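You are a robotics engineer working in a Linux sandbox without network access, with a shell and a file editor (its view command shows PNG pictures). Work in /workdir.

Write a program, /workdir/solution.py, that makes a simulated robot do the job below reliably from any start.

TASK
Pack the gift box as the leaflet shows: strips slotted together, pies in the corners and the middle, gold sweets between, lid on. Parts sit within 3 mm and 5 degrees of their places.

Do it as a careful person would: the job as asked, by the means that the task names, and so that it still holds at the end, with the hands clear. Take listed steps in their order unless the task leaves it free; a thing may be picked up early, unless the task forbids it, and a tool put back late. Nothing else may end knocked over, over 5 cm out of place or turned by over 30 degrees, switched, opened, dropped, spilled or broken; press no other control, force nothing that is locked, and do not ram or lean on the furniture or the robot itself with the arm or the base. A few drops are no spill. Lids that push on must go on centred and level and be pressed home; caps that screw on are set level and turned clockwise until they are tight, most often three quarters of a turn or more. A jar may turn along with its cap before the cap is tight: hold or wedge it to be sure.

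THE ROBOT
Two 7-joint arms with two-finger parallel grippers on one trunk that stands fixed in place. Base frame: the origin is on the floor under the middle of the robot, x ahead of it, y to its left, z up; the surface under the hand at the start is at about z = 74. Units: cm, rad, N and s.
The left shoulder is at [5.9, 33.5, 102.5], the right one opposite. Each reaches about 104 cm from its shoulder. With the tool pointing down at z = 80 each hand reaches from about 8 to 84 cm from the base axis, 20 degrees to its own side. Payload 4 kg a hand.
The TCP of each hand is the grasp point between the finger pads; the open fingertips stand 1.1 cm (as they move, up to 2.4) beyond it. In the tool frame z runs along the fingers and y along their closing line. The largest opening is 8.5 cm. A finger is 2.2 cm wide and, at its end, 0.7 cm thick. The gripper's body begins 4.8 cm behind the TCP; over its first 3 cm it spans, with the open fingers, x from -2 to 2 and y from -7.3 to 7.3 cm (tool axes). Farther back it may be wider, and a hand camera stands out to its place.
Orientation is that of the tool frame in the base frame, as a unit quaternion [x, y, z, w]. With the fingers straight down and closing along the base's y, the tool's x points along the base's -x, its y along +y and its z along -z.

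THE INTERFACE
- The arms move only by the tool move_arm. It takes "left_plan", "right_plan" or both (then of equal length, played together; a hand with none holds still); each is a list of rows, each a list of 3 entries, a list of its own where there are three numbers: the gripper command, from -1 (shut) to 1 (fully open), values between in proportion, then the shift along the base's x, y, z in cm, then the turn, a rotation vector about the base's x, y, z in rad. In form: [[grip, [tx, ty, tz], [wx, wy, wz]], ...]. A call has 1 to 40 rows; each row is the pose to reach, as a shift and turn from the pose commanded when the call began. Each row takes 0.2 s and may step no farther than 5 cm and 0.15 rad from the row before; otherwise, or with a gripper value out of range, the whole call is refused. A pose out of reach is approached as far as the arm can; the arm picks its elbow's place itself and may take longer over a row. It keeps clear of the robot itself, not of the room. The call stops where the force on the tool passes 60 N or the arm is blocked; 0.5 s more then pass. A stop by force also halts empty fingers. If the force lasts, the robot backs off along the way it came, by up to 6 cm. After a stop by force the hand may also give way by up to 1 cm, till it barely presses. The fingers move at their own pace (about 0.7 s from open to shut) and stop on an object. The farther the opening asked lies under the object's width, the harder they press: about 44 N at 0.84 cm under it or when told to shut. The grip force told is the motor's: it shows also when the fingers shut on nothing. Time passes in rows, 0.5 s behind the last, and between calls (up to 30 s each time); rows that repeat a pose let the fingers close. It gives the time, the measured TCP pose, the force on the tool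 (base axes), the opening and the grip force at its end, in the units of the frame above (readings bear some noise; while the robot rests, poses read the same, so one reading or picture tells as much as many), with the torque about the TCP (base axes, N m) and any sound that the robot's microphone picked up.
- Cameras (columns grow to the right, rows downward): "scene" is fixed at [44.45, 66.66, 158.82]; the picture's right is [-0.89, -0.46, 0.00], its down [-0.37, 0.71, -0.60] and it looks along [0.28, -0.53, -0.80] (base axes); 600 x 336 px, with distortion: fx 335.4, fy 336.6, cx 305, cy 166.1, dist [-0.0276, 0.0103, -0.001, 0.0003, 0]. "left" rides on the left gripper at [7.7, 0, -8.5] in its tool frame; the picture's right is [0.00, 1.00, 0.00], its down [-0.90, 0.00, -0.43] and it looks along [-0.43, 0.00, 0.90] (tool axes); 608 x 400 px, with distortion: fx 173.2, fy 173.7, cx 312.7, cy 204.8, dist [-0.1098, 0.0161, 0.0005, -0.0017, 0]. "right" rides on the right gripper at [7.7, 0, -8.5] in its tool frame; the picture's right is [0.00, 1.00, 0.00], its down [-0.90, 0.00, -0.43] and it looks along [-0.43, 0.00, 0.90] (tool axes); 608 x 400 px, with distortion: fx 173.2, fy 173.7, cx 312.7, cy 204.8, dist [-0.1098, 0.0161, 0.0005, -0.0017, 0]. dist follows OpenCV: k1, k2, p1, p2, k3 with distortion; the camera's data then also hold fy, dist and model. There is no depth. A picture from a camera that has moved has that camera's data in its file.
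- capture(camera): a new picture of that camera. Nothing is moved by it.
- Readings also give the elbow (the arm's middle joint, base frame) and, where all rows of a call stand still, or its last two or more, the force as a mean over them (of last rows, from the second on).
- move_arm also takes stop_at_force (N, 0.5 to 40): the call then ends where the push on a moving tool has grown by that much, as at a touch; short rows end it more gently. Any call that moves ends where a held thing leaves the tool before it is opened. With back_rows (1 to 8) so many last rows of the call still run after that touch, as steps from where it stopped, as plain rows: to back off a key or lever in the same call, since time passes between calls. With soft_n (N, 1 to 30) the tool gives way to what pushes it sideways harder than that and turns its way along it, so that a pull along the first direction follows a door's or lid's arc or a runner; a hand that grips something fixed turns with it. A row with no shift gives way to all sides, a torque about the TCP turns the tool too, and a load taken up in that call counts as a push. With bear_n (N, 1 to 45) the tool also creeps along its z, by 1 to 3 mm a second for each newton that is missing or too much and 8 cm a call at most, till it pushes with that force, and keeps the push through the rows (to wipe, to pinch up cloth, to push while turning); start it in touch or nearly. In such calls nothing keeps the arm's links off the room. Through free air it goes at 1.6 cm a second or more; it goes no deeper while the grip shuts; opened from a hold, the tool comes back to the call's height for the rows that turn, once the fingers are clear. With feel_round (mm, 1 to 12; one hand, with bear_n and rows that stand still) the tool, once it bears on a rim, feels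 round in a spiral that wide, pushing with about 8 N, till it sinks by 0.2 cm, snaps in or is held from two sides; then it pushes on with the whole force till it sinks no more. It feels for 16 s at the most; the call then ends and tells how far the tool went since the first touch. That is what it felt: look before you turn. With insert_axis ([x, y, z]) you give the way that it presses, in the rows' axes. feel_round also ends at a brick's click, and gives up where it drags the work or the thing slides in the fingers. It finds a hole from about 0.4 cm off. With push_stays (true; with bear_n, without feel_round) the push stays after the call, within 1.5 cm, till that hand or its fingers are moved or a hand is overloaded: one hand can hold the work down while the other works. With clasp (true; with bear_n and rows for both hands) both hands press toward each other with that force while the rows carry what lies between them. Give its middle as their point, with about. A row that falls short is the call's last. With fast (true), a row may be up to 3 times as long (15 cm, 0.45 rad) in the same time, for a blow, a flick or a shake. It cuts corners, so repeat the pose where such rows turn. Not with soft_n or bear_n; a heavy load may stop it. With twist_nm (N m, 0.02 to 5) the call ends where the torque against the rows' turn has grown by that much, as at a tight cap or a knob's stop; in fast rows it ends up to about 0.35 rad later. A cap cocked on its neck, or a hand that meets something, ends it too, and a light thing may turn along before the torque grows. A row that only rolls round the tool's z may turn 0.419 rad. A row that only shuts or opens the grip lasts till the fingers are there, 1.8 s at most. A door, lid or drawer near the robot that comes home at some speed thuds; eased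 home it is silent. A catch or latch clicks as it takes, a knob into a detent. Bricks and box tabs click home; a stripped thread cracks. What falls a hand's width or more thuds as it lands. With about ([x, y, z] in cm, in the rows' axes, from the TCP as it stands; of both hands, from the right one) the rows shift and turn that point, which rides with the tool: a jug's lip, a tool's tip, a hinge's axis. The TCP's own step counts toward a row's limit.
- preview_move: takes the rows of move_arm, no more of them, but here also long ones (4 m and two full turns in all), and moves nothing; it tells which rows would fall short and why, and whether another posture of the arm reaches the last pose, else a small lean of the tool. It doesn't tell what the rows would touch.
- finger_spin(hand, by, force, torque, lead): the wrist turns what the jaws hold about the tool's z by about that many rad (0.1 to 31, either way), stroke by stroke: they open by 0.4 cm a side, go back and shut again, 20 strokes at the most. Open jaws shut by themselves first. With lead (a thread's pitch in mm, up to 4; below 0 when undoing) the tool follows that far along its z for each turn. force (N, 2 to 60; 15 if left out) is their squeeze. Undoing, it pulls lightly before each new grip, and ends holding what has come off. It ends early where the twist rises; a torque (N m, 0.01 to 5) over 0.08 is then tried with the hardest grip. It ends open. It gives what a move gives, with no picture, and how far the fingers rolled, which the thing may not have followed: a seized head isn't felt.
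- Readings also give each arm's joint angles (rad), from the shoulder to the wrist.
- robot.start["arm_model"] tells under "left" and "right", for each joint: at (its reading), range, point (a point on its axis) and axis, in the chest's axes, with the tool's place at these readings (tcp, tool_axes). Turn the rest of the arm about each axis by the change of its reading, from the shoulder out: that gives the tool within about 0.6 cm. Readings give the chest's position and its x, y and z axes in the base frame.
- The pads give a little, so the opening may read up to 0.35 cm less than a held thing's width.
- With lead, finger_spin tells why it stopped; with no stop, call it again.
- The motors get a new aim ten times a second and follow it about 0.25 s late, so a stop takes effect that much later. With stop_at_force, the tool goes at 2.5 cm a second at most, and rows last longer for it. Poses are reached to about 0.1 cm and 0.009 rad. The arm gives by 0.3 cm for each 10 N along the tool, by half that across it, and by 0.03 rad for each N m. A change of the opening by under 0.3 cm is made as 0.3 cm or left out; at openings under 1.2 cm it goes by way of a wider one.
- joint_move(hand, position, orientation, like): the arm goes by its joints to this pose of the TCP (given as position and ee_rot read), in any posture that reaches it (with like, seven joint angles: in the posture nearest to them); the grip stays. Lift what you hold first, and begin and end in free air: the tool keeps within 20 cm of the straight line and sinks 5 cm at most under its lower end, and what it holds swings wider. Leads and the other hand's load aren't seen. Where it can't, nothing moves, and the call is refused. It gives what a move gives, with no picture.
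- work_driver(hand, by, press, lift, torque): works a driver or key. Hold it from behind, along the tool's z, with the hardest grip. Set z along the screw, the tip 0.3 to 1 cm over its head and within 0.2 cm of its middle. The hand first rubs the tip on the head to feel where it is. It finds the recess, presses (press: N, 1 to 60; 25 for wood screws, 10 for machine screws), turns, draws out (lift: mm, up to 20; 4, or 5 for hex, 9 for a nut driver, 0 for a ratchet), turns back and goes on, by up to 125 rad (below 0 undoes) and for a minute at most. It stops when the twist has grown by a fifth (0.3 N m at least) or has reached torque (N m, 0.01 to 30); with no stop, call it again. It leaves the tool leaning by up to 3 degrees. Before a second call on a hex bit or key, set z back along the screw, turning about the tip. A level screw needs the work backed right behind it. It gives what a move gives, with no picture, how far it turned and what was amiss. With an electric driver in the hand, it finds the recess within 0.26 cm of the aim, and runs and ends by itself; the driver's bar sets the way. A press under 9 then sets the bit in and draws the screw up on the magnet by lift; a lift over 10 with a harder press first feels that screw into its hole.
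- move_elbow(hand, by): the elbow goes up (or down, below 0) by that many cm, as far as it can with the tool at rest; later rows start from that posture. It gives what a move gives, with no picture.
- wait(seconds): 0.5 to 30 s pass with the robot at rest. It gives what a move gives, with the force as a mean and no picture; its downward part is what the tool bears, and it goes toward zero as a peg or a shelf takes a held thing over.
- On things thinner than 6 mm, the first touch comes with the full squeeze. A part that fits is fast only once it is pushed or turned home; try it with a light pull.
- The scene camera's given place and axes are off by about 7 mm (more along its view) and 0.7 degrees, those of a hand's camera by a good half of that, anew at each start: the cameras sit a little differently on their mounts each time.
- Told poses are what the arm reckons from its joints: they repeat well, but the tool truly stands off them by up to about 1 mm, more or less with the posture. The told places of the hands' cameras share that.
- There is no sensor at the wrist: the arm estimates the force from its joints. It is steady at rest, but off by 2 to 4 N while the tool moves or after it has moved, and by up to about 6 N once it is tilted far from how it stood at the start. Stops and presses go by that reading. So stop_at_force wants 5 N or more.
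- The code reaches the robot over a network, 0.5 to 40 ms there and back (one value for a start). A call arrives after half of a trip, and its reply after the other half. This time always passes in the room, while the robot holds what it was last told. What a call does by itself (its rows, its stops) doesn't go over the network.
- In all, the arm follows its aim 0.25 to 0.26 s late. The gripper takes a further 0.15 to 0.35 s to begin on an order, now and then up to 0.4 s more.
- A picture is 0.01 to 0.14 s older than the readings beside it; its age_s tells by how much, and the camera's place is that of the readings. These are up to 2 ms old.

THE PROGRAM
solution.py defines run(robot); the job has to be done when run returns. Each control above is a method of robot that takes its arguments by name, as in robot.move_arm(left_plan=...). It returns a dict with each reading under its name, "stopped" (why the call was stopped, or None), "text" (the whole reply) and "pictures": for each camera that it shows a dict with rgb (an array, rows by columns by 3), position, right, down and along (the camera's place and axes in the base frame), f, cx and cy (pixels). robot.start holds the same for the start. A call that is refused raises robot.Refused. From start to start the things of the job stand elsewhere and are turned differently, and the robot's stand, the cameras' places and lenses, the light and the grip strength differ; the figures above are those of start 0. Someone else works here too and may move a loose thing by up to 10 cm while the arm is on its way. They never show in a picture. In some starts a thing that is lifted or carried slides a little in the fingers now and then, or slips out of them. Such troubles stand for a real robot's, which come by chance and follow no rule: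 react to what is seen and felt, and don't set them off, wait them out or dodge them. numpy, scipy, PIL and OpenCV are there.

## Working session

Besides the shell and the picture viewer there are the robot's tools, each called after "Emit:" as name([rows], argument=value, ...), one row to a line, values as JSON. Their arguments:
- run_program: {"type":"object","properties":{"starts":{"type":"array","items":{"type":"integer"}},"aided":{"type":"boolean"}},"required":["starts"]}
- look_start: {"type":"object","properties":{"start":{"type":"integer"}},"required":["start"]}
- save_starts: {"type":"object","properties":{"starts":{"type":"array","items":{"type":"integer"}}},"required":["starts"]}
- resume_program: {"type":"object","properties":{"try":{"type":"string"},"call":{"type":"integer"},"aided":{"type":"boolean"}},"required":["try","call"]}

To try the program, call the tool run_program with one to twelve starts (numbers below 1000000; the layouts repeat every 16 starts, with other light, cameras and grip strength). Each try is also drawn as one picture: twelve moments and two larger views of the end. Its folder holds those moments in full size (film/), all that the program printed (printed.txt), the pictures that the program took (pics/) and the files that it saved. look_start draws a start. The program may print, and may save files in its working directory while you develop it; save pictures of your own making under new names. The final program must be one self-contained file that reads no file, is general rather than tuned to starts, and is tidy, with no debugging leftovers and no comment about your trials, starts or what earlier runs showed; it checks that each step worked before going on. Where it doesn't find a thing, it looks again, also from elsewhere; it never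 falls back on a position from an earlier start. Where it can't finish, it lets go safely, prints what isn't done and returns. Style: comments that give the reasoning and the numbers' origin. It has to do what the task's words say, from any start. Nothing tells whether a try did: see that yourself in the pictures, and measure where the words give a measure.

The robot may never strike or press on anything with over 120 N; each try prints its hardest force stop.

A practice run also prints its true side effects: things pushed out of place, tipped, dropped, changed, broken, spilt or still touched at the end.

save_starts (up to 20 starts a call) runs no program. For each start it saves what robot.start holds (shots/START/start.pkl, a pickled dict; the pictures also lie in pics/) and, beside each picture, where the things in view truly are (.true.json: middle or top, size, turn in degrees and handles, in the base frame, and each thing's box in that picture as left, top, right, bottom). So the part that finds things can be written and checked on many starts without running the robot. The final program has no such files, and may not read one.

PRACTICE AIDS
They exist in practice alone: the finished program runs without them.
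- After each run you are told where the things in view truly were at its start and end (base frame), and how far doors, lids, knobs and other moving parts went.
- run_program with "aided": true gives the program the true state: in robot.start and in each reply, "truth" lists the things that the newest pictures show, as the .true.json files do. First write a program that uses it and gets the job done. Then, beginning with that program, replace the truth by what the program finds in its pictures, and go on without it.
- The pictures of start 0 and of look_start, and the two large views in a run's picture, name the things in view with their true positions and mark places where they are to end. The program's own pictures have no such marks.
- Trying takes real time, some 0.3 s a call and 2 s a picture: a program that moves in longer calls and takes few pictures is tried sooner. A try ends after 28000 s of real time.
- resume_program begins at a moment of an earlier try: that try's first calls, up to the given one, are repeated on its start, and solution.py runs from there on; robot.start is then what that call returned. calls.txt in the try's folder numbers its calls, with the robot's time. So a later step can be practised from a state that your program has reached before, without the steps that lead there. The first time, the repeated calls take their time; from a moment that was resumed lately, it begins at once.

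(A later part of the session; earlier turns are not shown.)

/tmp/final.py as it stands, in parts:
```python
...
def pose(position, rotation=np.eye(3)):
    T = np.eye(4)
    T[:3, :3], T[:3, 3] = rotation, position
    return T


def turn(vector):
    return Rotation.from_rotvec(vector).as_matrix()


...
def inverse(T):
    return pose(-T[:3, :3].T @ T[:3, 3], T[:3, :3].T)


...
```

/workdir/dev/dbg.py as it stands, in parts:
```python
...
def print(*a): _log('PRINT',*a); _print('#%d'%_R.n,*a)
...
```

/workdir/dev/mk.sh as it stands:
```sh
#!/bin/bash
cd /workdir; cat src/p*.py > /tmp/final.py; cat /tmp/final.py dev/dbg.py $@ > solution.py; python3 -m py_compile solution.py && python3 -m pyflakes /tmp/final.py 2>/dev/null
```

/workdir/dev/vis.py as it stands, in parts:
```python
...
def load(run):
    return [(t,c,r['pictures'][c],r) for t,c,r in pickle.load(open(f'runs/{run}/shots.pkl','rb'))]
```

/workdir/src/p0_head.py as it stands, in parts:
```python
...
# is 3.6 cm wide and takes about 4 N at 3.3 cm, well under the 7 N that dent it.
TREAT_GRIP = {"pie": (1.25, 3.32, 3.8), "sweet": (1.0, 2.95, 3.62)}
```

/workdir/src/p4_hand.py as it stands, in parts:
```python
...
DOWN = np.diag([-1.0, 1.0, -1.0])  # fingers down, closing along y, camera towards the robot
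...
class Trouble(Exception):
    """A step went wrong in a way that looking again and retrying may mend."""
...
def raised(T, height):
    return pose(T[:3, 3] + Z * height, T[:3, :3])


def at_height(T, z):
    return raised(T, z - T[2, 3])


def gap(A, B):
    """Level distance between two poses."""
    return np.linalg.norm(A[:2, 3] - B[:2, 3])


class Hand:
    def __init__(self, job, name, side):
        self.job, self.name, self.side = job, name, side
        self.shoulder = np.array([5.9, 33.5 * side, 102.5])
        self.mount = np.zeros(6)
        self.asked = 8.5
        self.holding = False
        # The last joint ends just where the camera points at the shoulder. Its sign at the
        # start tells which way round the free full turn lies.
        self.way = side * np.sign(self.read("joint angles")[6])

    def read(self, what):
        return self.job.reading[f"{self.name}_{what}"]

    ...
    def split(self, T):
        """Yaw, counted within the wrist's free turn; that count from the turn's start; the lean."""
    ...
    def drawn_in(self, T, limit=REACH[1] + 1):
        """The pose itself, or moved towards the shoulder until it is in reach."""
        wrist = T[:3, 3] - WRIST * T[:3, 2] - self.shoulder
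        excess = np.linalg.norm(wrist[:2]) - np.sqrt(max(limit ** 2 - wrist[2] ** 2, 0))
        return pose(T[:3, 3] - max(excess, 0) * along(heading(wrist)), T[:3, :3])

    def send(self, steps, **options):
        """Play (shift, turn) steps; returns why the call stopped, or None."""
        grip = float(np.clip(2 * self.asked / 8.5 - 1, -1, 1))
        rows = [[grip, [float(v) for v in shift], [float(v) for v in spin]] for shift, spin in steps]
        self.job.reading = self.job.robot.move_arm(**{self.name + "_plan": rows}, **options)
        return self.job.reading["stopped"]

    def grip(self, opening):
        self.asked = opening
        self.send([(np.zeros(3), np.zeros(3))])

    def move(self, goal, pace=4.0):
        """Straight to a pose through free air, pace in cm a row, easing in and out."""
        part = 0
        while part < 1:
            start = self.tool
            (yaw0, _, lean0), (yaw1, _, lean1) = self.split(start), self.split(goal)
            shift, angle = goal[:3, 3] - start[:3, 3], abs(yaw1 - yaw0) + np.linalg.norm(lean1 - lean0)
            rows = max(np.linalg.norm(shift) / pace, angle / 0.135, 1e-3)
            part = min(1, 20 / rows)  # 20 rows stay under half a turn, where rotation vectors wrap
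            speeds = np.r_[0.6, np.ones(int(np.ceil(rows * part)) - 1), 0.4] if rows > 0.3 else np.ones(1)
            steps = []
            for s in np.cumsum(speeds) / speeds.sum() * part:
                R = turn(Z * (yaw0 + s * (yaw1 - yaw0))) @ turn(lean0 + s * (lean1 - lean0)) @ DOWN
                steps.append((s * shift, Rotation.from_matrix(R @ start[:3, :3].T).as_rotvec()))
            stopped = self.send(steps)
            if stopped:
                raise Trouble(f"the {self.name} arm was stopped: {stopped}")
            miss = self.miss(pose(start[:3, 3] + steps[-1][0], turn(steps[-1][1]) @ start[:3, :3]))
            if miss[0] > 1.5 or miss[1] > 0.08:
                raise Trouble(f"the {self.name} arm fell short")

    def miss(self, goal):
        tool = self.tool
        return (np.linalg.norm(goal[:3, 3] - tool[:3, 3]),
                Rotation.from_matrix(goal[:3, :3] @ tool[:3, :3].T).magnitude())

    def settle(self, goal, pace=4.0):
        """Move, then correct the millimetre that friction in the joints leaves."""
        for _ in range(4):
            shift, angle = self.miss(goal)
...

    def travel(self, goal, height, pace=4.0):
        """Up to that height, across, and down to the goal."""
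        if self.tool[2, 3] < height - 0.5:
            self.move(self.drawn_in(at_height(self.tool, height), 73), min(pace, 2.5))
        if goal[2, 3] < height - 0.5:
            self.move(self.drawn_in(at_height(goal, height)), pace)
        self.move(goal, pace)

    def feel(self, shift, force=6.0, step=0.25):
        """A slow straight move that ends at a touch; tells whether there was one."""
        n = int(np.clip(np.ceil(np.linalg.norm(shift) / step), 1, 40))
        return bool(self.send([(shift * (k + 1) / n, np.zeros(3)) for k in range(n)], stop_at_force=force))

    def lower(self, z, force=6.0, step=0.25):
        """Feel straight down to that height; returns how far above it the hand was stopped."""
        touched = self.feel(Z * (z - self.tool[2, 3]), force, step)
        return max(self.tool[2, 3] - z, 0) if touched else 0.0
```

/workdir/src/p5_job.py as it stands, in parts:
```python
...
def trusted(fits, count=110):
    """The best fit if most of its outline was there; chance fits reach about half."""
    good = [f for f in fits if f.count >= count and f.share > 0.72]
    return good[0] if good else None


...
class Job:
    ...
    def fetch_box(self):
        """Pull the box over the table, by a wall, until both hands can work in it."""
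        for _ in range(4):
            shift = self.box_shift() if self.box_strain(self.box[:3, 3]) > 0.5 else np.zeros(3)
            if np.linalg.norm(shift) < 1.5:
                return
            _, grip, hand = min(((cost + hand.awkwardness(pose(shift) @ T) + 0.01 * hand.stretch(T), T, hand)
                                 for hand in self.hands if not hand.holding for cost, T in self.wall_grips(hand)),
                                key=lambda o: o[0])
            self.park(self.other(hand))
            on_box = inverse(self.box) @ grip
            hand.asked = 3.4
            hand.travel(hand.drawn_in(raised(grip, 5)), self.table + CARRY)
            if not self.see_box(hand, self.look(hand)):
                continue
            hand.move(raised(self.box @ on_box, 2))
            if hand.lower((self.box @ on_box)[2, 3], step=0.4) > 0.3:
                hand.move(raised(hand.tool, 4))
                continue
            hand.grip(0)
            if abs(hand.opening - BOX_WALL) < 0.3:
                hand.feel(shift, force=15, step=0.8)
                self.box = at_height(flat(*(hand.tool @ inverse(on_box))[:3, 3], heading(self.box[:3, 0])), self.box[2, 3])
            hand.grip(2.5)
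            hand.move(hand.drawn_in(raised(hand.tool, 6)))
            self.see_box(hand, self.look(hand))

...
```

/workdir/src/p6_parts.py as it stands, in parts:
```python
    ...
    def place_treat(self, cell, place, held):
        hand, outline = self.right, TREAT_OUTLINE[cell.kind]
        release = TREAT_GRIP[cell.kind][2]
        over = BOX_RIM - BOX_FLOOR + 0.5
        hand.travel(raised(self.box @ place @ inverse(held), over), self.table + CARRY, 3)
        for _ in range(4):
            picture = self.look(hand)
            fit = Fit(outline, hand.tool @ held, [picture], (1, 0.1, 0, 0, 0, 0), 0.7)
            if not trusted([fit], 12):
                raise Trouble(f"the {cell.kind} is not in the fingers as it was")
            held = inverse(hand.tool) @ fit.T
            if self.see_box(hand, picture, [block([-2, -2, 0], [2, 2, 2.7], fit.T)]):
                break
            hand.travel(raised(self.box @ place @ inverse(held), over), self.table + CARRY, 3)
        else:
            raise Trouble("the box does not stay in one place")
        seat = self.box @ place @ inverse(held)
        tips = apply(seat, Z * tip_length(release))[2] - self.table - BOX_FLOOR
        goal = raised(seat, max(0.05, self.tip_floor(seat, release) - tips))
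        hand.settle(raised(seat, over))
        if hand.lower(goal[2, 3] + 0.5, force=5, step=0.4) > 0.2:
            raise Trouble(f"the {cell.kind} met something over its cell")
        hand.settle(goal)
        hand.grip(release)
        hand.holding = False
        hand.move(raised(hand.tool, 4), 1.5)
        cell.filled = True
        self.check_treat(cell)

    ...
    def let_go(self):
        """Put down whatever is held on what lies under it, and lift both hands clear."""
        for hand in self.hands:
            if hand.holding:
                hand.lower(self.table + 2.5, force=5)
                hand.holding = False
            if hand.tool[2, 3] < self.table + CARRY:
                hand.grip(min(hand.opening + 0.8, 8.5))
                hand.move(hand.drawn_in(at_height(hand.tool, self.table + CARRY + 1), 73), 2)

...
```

View /tmp/m.png

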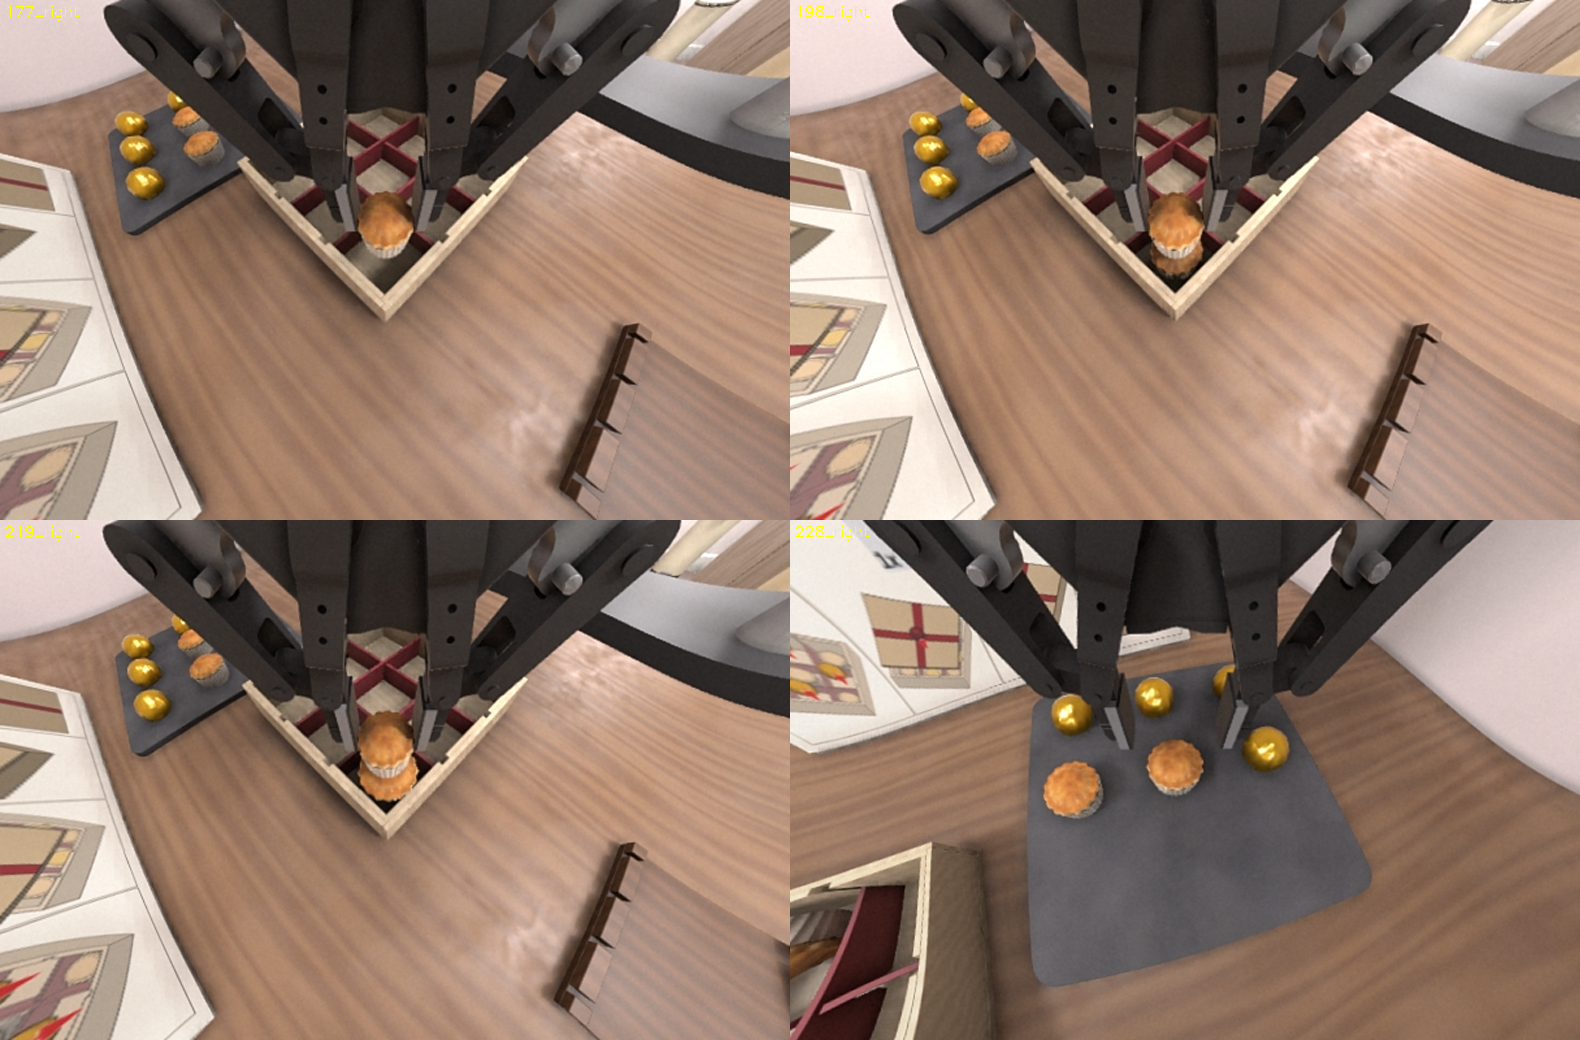

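```bash
cd /workdir && cat > /tmp/a.py <<'E'
import pickle,numpy as np
from scipy.spatial.transform import Rotation as R
rec=pickle.load(open('runs/014_start3/rec.pkl','rb'))
c={h:np.array(rec[0][2][h+'_position']) for h in('left','right')}; q={h:R.from_quat(rec[0][2][h+'_ee_rot']) for h in c}
np.set_printoptions(precision=2,suppress=True)
E=[];A=[]
for n,(name,kw,o) in enumerate(rec):
    if name!='move_arm': continue
    h='left' if 'left_plan' in kw else 'right'; r=kw[h+'_plan'][-1]
    c[h]=c[h]+r[1]; q[h]=R.from_rotvec(r[2])*q[h]; m=np.array(o[h+'_position']); qm=R.from_quat(o[h+'_ee_rot'])
    if o['stopped']: c[h]=m.copy(); q[h]=qm; print(n,o['stopped']); continue
    E.append((m-c[h])); A.append((qm*q[h].inv()).as_rotvec()*57.3)
    if 44<n<70 or 139<n<147: print(n,h[0],np.array(r[1]),m-c[h],A[-1], 'slow' if 'stop_at_force' in kw else '')
E=np.array(E); print(E.mean(0),E.std(0),np.abs(E).max(0)); A=np.array(A); print(A.mean(0),A.std(0),np.abs(A).max(0))
print(rec[202][2]['text']); print(rec[203][2]['text'][:600]); print([k for k in rec[202][2]])
E
python3 /tmp/a.py
```

```text
21 stopped in row 12 (right hand): the force on the tool changed by as much as was asked; the commanded pose now lies on the row's line, as far along as the tool got
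45 l [-0.7  31.08 -0.72] [-0.03  0.01 -0.02] [0.   0.17 0.32] 
47 l [-4.87 -1.48 -6.3 ] [-0.06 -0.06 -0.05] [0.17 0.01 0.06] 
49 l [ 0.08  0.12 -0.47] [ 0.02 -0.03  0.06] [0.01 0.17 0.14] 
50 l [-0.08 -0.03 -0.11] [-0.08 -0.05  0.02] [ 0.26 -0.07  0.23] 
51 l [0.1  0.02 0.04] [ 0.02 -0.08 -0.04] [0.01 0.17 0.31] 
52 l [-0.11  0.02  0.06] [-0.05 -0.02  0.03] [0.25 0.09 0.39] 
53 l [-0.   -0.   -2.07] [ 0.   -0.07  0.02] [0.25 0.09 0.39] slow
54 l [0. 0. 0.] [ 0.   -0.06  0.02] [0.09 0.09 0.39] 
55 l [0.  0.  1.5] [ 0.   -0.03  0.05] [ 0.1  -0.07  0.39] 
56 l [0.   0.   3.98] [-0.06 -0.06  0.04] [0.09 0.09 0.39] 
57 l [  6.48 -29.14   0.01] [-0.02 -0.09 -0.  ] [-0.23  0.08 -0.06] 
58 l [-0.04  0.04 -1.27] [-0.02 -0.03 -0.04] [ 0.18  0.16 -0.02] 
60 l [ 0.   -0.06  0.04] [-0.06 -0.01  0.08] [-0.15  0.16  0.28] 
61 l [ 0.04 -0.02 -0.12] [-0.1  -0.05 -0.07] [0.26 0.08 0.09] 
62 l [0.03 0.05 0.15] [-0.04  0.02  0.06] [-0.07  0.08 -0.11] 
63 l [-0.06 -0.07 -0.13] [-0.03 -0.04  0.01] [0.18 0.   0.19] 
64 l [-0.   -0.   -4.35] [-0.01 -0.03  0.1 ] [0.09 0.08 0.19] slow
65 l [0. 0. 0.] [-0.04 -0.05 -0.  ] [0.09 0.08 0.19] 
66 l [0. 0. 6.] [-0.02 -0.05  0.01] [-0.07 -0.08  0.19] 
67 l [-1.61 30.56  3.01] [-0.09  0.01 -0.  ] [-0.22 -0.09 -0.12] 
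69 l [-1.17 -1.12 -6.29] [-0.09 -0.01 -0.  ] [0.01 0.32 0.08] 
86 stopped in row 18 (left hand): the force on the tool changed by as much as was asked; the commanded pose now lies on the row's line, as far along as the tool got
140 r [-0.02  0.01 -0.74] [-0.05  0.04 -0.08] [-0.14 -0.08 -0.2 ] 
141 r [-0.02 -0.04 -0.04] [-0.1   0.01 -0.05] [-0.11  0.03  0.2 ] 
142 r [ 0.05  0.03 -0.04] [-0.1   0.07 -0.09] [-0.09  0.14  0.15] 
143 r [ 0.   -0.06  0.04] [-0.04  0.03 -0.14] [-0.06  0.26  0.1 ] 
144 r [-0.   -0.   -2.16] [-0.11  0.03 -0.09] [-0.06  0.26  0.1 ] slow
145 r [0. 0. 0.] [-0.1   0.02 -0.12] [-0.06  0.26  0.1 ] 
146 r [0.  0.  5.1] [-0.12  0.03 -0.19] [-0.11  0.03  0.1 ] 
150 stopped in row 17 (right hand): the force on the tool changed by as much as was asked; the commanded pose now lies on the row's line, as far along as the tool got
169 stopped in row 16 (right hand): the force on the tool changed by as much as was asked; the commanded pose now lies on the row's line, as far along as the tool got
188 stopped in row 10 (right hand): the force on the tool changed by as much as was asked; the commanded pose now lies on the row's line, as far along as the tool got
202 stopped in row 1 (right hand): the held thing left the tool; the commanded pose is now the measured one
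203 stopped in row 4 (right hand): the held thing left the tool; the commanded pose is now the measured one
204 stopped in row 19 (right hand): the force on the tool changed by as much as was asked; the commanded pose now lies on the row's line, as far along as the tool got
[-0.05  0.   -0.03] [0.05 0.06 0.07] [0.16 0.13 0.21]
[-0.05  0.03  0.01] [0.21 0.22 0.2 ] [0.57 0.68 0.46]
time: 281.3
left_position: [39.97, 30.02, 97.86]
left_ee_rot: [-0.168, 0.986, 0.0, 0.004]
left_wrist_force: [-0.7, 1.5, 0.7]
left_mean force: [-0.64, 1.36, 0.66]
left_wrist_torque: [-0.19, -0.13, -0.06]
left_grip_width: 1.6
left_grasp_force: 0.1
left_joint angles: [-0.51, 0.215, -0.709, 1.908, 0.162, 1.068, 2.539]
left_elbow: [13.21, 37.8, 143.7]
right_position: [66.79, -22.45, 78.25]
right_ee_rot: [0.169, 0.986, -0.001, 0.002]
right_wrist_force: [0.7, 0.2, 0.3]
right_mean force: [0.38, -0.49, 1.84]
right_wrist_torque: [-0.01, 0.18, -0.1]
right_grip_width: 3.4
right_grasp_force: 5.3
right_joint angles: [-0.061, 1.051, -0.527, 1.134, 0.524, 1.08, 2.316]
right_elbow: [42.21, -35.82, 123.7]
right joints allow a turn about the tool's z of: [6.283, -0.873]
chest position: [0.01, 0.01, 102.49]
chest axes: [[1.0, 0.0, 0.0], [0.0, 1.0, 0.0], [0.0, 0.0, 1.0]]
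stopped in row 1 (right hand): the held thing left the tool; the commanded pose is now the measured one
time: 282.5
left_position: [39.97, 30.01, 97.86]
left_ee_rot: [-0.168, 0.986, 0.0, 0.004]
left_wrist_force: [-0.6, 1.3, 0.6]
left_wrist_torque: [-0.18, -0.12, -0.05]
left_grip_width: 1.6
left_grasp_force: 0.0
left_joint angles: [-0.51, 0.215, -0.709, 1.908, 0.162, 1.068, 2.539]
left_elbow: [13.21, 37.8, 143.7]
right_position: [66.73, -22.41, 82.7]
right_ee_rot: [0.169, 0.986, -0.002, 0.0]
right_wrist_force: [0.4, -0.6, 1.1]
right_wrist_torque: [0.08, 0.02, -0.15]
right_grip_width: 3.35
right_grasp_force: 0.0
right_joint angles: [-0.063, 0.995, -0.548, 1.1, 0.499, 1.169, 2.334]
right_elbow: [41
['stopped', 'text', 'time', 'left_position', 'left_ee_rot', 'left_wrist_force', 'left_mean force', 'left_wrist_torque', 'left_grip_width', 'left_grasp_force', 'left_joint angles', 'left_elbow', 'right_position', 'right_ee_rot', 'right_wrist_force', 'right_mean force', 'right_wrist_torque', 'right_grip_width', 'right_grasp_force', 'right_joint angles', 'right_elbow', "right joints allow a turn about the tool's z of", 'chest position', 'chest axes', 'stopped in row 1 (right hand)', 'truth', 'pictures']
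```

```bash
cd /workdir && ls runs/014_start3/film; cat runs/014_start3/printed.txt | tail -5; tail -8 runs/014_start3/calls.txt; grep -l -i "broken" -r runs/*/printed.txt; python3 - <<'E'
import pickle
rec=pickle.load(open('/workdir/runs/014_start3/rec.pkl','rb'))
for n in (196,201,202,203,206):
    print(n,[ {k:v for k,v in t.items() if k not in('box',)} for t in rec[n][2].get('truth',[]) if 'pie' in t['name'] and abs(t['centre'][1]+22)<2])
E
```

```text
00_0s.png
01_18s.png
02_46s.png
03_61s.png
04_79s.png
05_94s.png
06_119s.png
07_141s.png
08_169s.png
09_206s.png
10_261s.png
11_289s.png
#168 a pie: the pie is not in the fingers as it was
#187 a pie: the pie is not in the fingers as it was
#203 a pie: the right arm was stopped: stopped in row 4 (right hand): the held thing left the tool; the commanded pose is now the measured one
#206 not done: gave up on a pie
calls 206 real 598
199 276.8 s move_arm
200 277.5 s move_arm
201 279.2 s move_arm
202 281.3 s move_arm
203 282.5 s move_arm
204 286.8 s move_arm
205 287.9 s move_arm
206 289.4 s move_arm
196 [{'name': 'little pie', 'centre': [66.4, -22.2, 76.2], 'size': [4.0, 4.0, 2.7], 'yaw': -160.0, 'tilt': 0, 'foot_top_z': [74.8, 77.5]}]
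201 [{'name': 'little pie', 'centre': [66.4, -22.2, 76.2], 'size': [4.0, 4.0, 2.7], 'yaw': -160.0, 'tilt': 0, 'foot_top_z': [74.8, 77.5]}]
202 [{'name': 'little pie', 'centre': [66.4, -22.2, 76.2], 'size': [4.0, 4.0, 2.7], 'yaw': -160.0, 'tilt': 0, 'foot_top_z': [74.8, 77.5]}]
203 [{'name': 'little pie', 'centre': [66.4, -22.1, 76.2], 'size': [4.0, 4.0, 2.7], 'yaw': -157.0, 'tilt': 0, 'foot_top_z': [74.8, 77.5]}]
206 [{'name': 'little pie', 'centre': [66.4, -22.1, 76.2], 'size': [4.0, 4.0, 2.7], 'yaw': -157.0, 'tilt': 0, 'foot_top_z': [74.8, 77.5]}]
```

View /workdir/runs/014_start3/film.png

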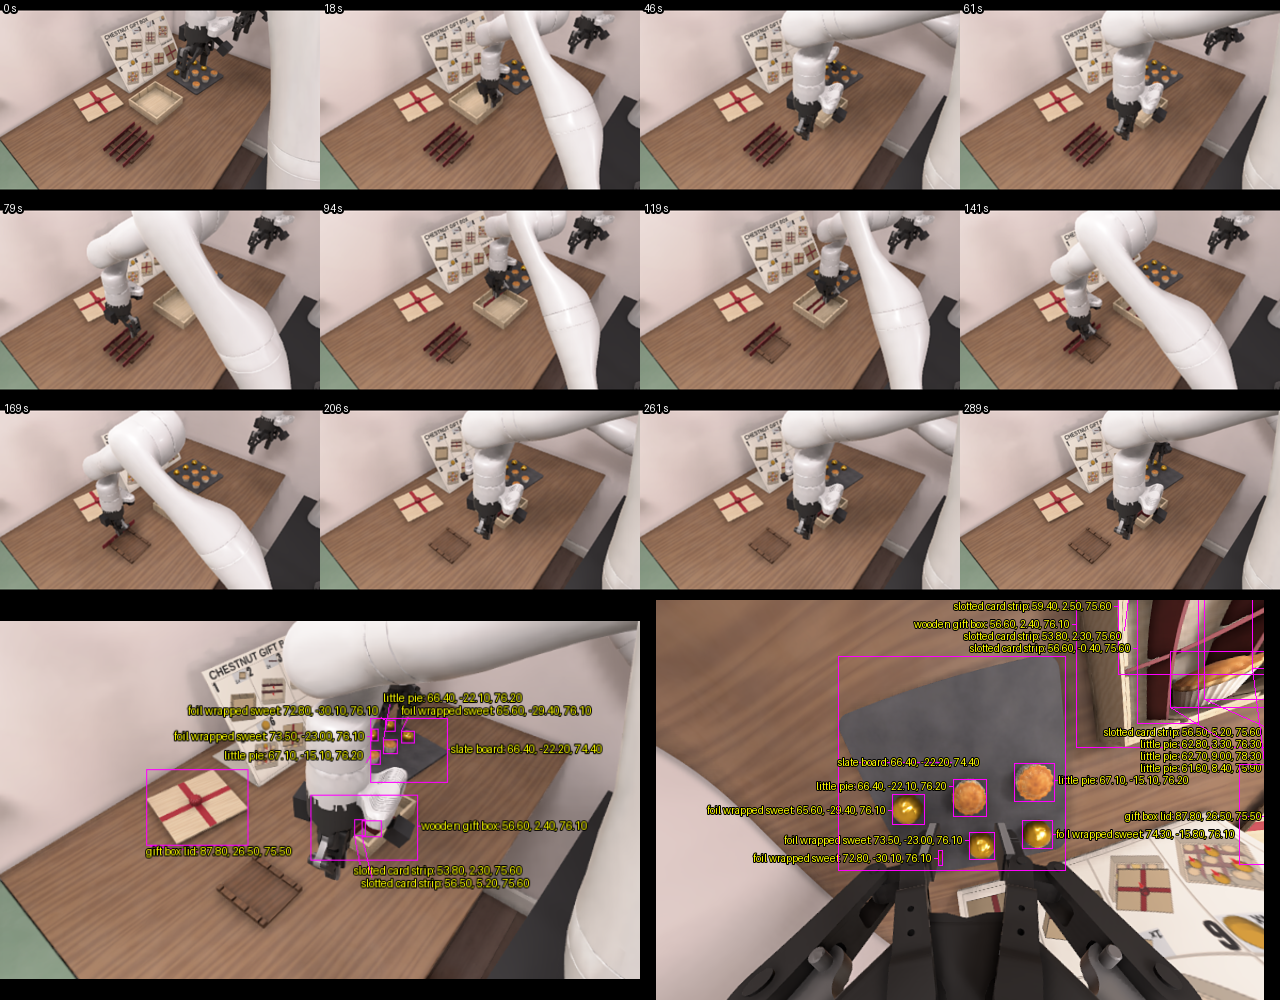

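```bash
cd /workdir && python3 - <<'E'
p='src/p4_hand.py'; s=open(p).read()
s=s.replace('''def gap(A, B):''','''def blend(A, B, share):
    """The pose that share of the way from A to B."""
    spin = Rotation.from_matrix(B[:3, :3] @ A[:3, :3].T).as_rotvec()
    return pose(A[:3, 3] + share * (B[:3, 3] - A[:3, 3]), turn(share * spin) @ A[:3, :3])


def gap(A, B):''')
s=s.replace('''        self.holding = False
        # The last''','''        self.aim = self.tool  # the commanded pose, from which rows count
        self.holding = False
        # The last''')
a=s.index('    def send('); b=s.index('    def travel(')
s=s[:a]+'''    def send(self, steps, **options):
        """Play (shift, turn) steps; returns why the call stopped, or None."""
        grip = float(np.clip(2 * self.asked / 8.5 - 1, -1, 1))
        rows = [[grip, [float(v) for v in shift], [float(v) for v in spin]] for shift, spin in steps]
        self.job.reading = self.job.robot.move_arm(**{self.name + "_plan": rows}, **options)
        stopped, (shift, spin), start = self.job.reading["stopped"], steps[-1], self.aim
        self.aim = pose(start[:3, 3] + shift, turn(spin) @ start[:3, :3])
        if stopped and "line" in stopped and shift.any():
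            self.aim = blend(start, self.aim, (self.tool[:3, 3] - start[:3, 3]) @ shift / (shift @ shift))
        elif stopped:
            self.aim = self.tool
        return stopped

    def grip(self, opening):
        self.asked = opening
        self.send([(np.zeros(3), np.zeros(3))])

    def move(self, goal, pace=4.0):
        """Straight to a pose through free air, pace in cm a row, easing in and out."""
        part = 0
        while part < 1:
            start = self.aim
            (yaw0, _, lean0), (yaw1, _, lean1) = self.split(start), self.split(goal)
            shift, angle = goal[:3, 3] - start[:3, 3], abs(yaw1 - yaw0) + np.linalg.norm(lean1 - lean0)
            rows = max(np.linalg.norm(shift) / pace, angle / 0.135, 1e-3)
            part = min(1, 20 / rows)  # 20 rows stay under half a turn, where rotation vectors wrap
            speeds = np.r_[0.6, np.ones(int(np.ceil(rows * part)) - 1), 0.4] if rows > 0.3 else np.ones(1)
            steps = []
            for s in np.cumsum(speeds) / speeds.sum() * part:
                R = turn(Z * (yaw0 + s * (yaw1 - yaw0))) @ turn(lean0 + s * (lean1 - lean0)) @ DOWN
                steps.append((s * shift, Rotation.from_matrix(R @ start[:3, :3].T).as_rotvec()))
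            stopped = self.send(steps)
            if stopped:
                raise Trouble(f"the {self.name} arm was stopped: {stopped}")
            # Friction in the joints leaves half a millimetre at random; only what lasts is made up for.
            shift, angle = self.miss(self.aim)
            self.aim = blend(self.aim, self.tool, 0.25 if shift < 0.25 and angle < 0.02 else 1)
            if shift > 1.5 or angle > 0.08:
                raise Trouble(f"the {self.name} arm fell short")

    def miss(self, goal):
        tool = self.tool
        return (np.linalg.norm(goal[:3, 3] - tool[:3, 3]),
                Rotation.from_matrix(goal[:3, :3] @ tool[:3, :3].T).magnitude())

    def settle(self, goal, pace=4.0):
        """Move to within a millimetre or so."""
        for _ in range(3):
            self.move(goal, pace)
            shift, angle = self.miss(goal)
            if shift < 0.13 and angle < 0.012:
                break

'''+s[b:]
s=s.replace("touched = self.feel(Z * (z - self.tool[2, 3]), force, step)","touched = self.feel(Z * (z - self.aim[2, 3]), force, step)")
s=s.replace("self.move(self.drawn_in(at_height(self.tool, height), 73), min(pace, 2.5))","self.move(self.drawn_in(at_height(self.aim, height), 73), min(pace, 2.5))")
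open(p,'w').write(s)
for p in('src/p5_job.py','src/p6_parts.py'):
    s=open(p).read()
    s=s.replace("raised(hand.tool,","raised(hand.aim,").replace("at_height(hand.tool,","at_height(hand.aim,")
    open(p,'w').write(s)
p='src/p6_parts.py'; s=open(p).read()
s=s.replace('''            if not trusted([fit], 12):
                raise Trouble(f"the {cell.kind} is not in the fingers as it was")
            held = inverse(hand.tool) @ fit.T
''','''            if hand.read("grasp_force") < 1:
                raise Trouble(f"the {cell.kind} is not in the fingers")
''')
s=s.replace('''        hand.settle(goal)
''','''        hand.move(goal)
''')
open(p,'w').write(s)
p='src/p0_head.py'; s=open(p).read()
s=s.replace('(1.25, 3.32, 3.8)','(1.25, 3.42, 3.8)')
open(p,'w').write(s)
E
dev/mk.sh
```

```text
(no output)
```

Emit:
run_program(starts=[3,5], aided=true)

```text
start 3: the program ran to its end; ended at 379 s after 269 calls; force stops 0; side effects: none; picture: runs/015_start3/film.png
truly, at the start (base frame, cm): wooden gift box middle [66.5, 8.4, 76.1], turned -89.0 degrees; slotted card strip middle [53.0, 31.6, 75.7], turned -86.0 degrees; slotted card strip middle [56.6, 31.8, 75.7], turned -86.0 degrees; slotted card strip middle [60.2, 32.1, 75.7], turned -86.0 degrees; slotted card strip middle [63.8, 32.3, 75.7], turned -86.0 degrees; little pie middle [59.9, -14.3, 76.2], turned -96.0 degrees; foil wrapped sweet middle [65.6, -29.4, 76.1], turned -59.0 degrees; little pie middle [59.2, -21.5, 76.2], turned -22.0 degrees; foil wrapped sweet middle [74.3, -15.8, 76.1], turned 15.0 degrees; little pie middle [58.5, -28.7, 76.2], turned 52.0 degrees; foil wrapped sweet middle [73.5, -23.0, 76.1], turned 89.0 degrees; little pie middle [67.1, -15.1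, 76.2], turned 126.0 degrees; foil wrapped sweet middle [72.8, -30.1, 76.1], turned 163.0 degrees; little pie middle [66.4, -22.2, 76.2], turned -160.0 degrees; gift box lid middle [87.8, 26.5, 75.5], turned -99.0 degrees; slate board middle [66.4, -22.2, 74.4], turned -96.0 degrees
truly, at the end (base frame, cm): wooden gift box middle [56.6, 2.4, 76.1], turned -90.0 degrees; slotted card strip middle [59.4, 2.4, 75.6], turned -90.0 degrees; slotted card strip middle [53.9, 2.4, 75.6], turned -90.0 degrees; slotted card strip middle [56.6, -0.4, 75.6], turned -180.0 degrees; slotted card strip middle [56.7, 5.1, 75.6], turned 180.0 degrees; little pie middle [51.0, 8.0, 75.9], turned -127.0 degrees; foil wrapped sweet middle [65.6, -29.4, 76.1], turned -59.0 degrees; little pie middle [62.1, 8.0, 75.9], turned -143.0 degrees; foil wrapped sweet middle [74.3, -15.8, 76.1], turned 15.0 degrees; little pie middle [62.3, -3.2, 75.9], turned 29.0 degrees; foil wrapped sweet middle [73.5, -23.0, 76.1], turned 89.0 degrees; little pie middle [51.6, 2.1, 76.3], turned -30.0 degrees; foil wrapped sweet middle [72.8, -30.1, 76.1], turned 163.0 degrees; little pie middle [52.4, 6.6, 78.1], turned -175.0 degrees; gift box lid middle [87.8, 26.5, 75.5], turned -99.0 degrees; slate board middle [66.4, -22.2, 74.4], turned -96.0 degrees
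#120 a pie: the right arm was stopped: stopped in row 4 (right hand): the held thing left the tool; the commanded pose is now the measured one
#199 a pie: the box does not stay in one place
#238 a pie: the box does not stay in one place
#254 a pie: the pie is not in the fingers
#267 a pie: the pie is no longer where it was
#269 not done: gave up on a pie
calls 269 real 749

start 5: the program ran to its end; ended at 380 s after 270 calls; force stops 0; side effects: none; picture: runs/015_start5/film.png
truly, at the start (base frame, cm): wooden gift box middle [64.7, 6.3, 76.1], turned -102.0 degrees; slotted card strip middle [55.3, 28.6, 75.7], turned -96.0 degrees; slotted card strip middle [58.9, 28.2, 75.7], turned -96.0 degrees; slotted card strip middle [62.4, 27.8, 75.7], turned -96.0 degrees; slotted card strip middle [66.0, 27.4, 75.7], turned -96.0 degrees; little pie middle [55.7, -16.1, 76.2], turned -82.0 degrees; foil wrapped sweet middle [64.8, -29.4, 76.1], turned -45.0 degrees; little pie middle [56.7, -23.3, 76.2], turned -8.0 degrees; foil wrapped sweet middle [69.9, -14.1, 76.1], turned 29.0 degrees; little pie middle [57.7, -30.4, 76.2], turned 66.0 degrees; foil wrapped sweet middle [70.9, -21.3, 76.1], turned 103.0 degrees; little pie middle [62.8, -15.1, 76.2], turned 140.0 degrees; foil wrapped sweet middle [71.9, -28.4, 76.1], turned 177.0 degrees; little pie middle [63.8, -22.3, 76.2], turned -146.0 degrees; gift box lid middle [84.2, 32.1, 75.5], turned -86.0 degrees; slate board middle [63.8, -22.3, 74.4], turned -82.0 degrees
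truly, at the end (base frame, cm): wooden gift box middle [54.8, 3.2, 76.1], turned -101.0 degrees; slotted card strip middle [57.6, 2.7, 75.6], turned -100.0 degrees; slotted card strip middle [52.1, 3.7, 75.6], turned -100.0 degrees; slotted card strip middle [54.3, 0.4, 75.6], turned 169.0 degrees; slotted card strip middle [55.4, 6.0, 75.6], turned 169.0 degrees; little pie middle [50.3, 9.8, 75.9], turned -126.0 degrees; foil wrapped sweet middle [64.7, -29.4, 76.1], turned -42.0 degrees; little pie middle [61.3, 7.7, 75.9], turned -137.0 degrees; foil wrapped sweet middle [69.9, -14.1, 76.1], turned 29.0 degrees; little pie middle [59.3, -3.3, 75.9], turned 25.0 degrees; foil wrapped sweet middle [70.7, -21.2, 76.1], turned 97.0 degrees; little pie middle [54.9, 3.4, 75.9], turned 97.0 degrees; foil wrapped sweet middle [71.9, -28.4, 76.1], turned 177.0 degrees; little pie middle [48.3, -1.2, 75.9], turned 80.0 degrees; gift box lid middle [84.2, 32.1, 75.5], turned -86.0 degrees; slate board middle [63.8, -22.3, 74.4], turned -82.0 degrees
#228 a sweet: the right arm was stopped: stopped in row 3 (right hand): the held thing left the tool; the commanded pose is now the measured one
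#241 a sweet: the right arm was stopped: stopped in row 3 (right hand): the held thing left the tool; the commanded pose is now the measured one
#254 a sweet: the right arm was stopped: stopped in row 3 (right hand): the held thing left the tool; the commanded pose is now the measured one
#267 a sweet: the right arm was stopped: stopped in row 3 (right hand): the held thing left the tool; the commanded pose is now the measured one
#270 not done: gave up on a sweet
calls 270 real 727
```

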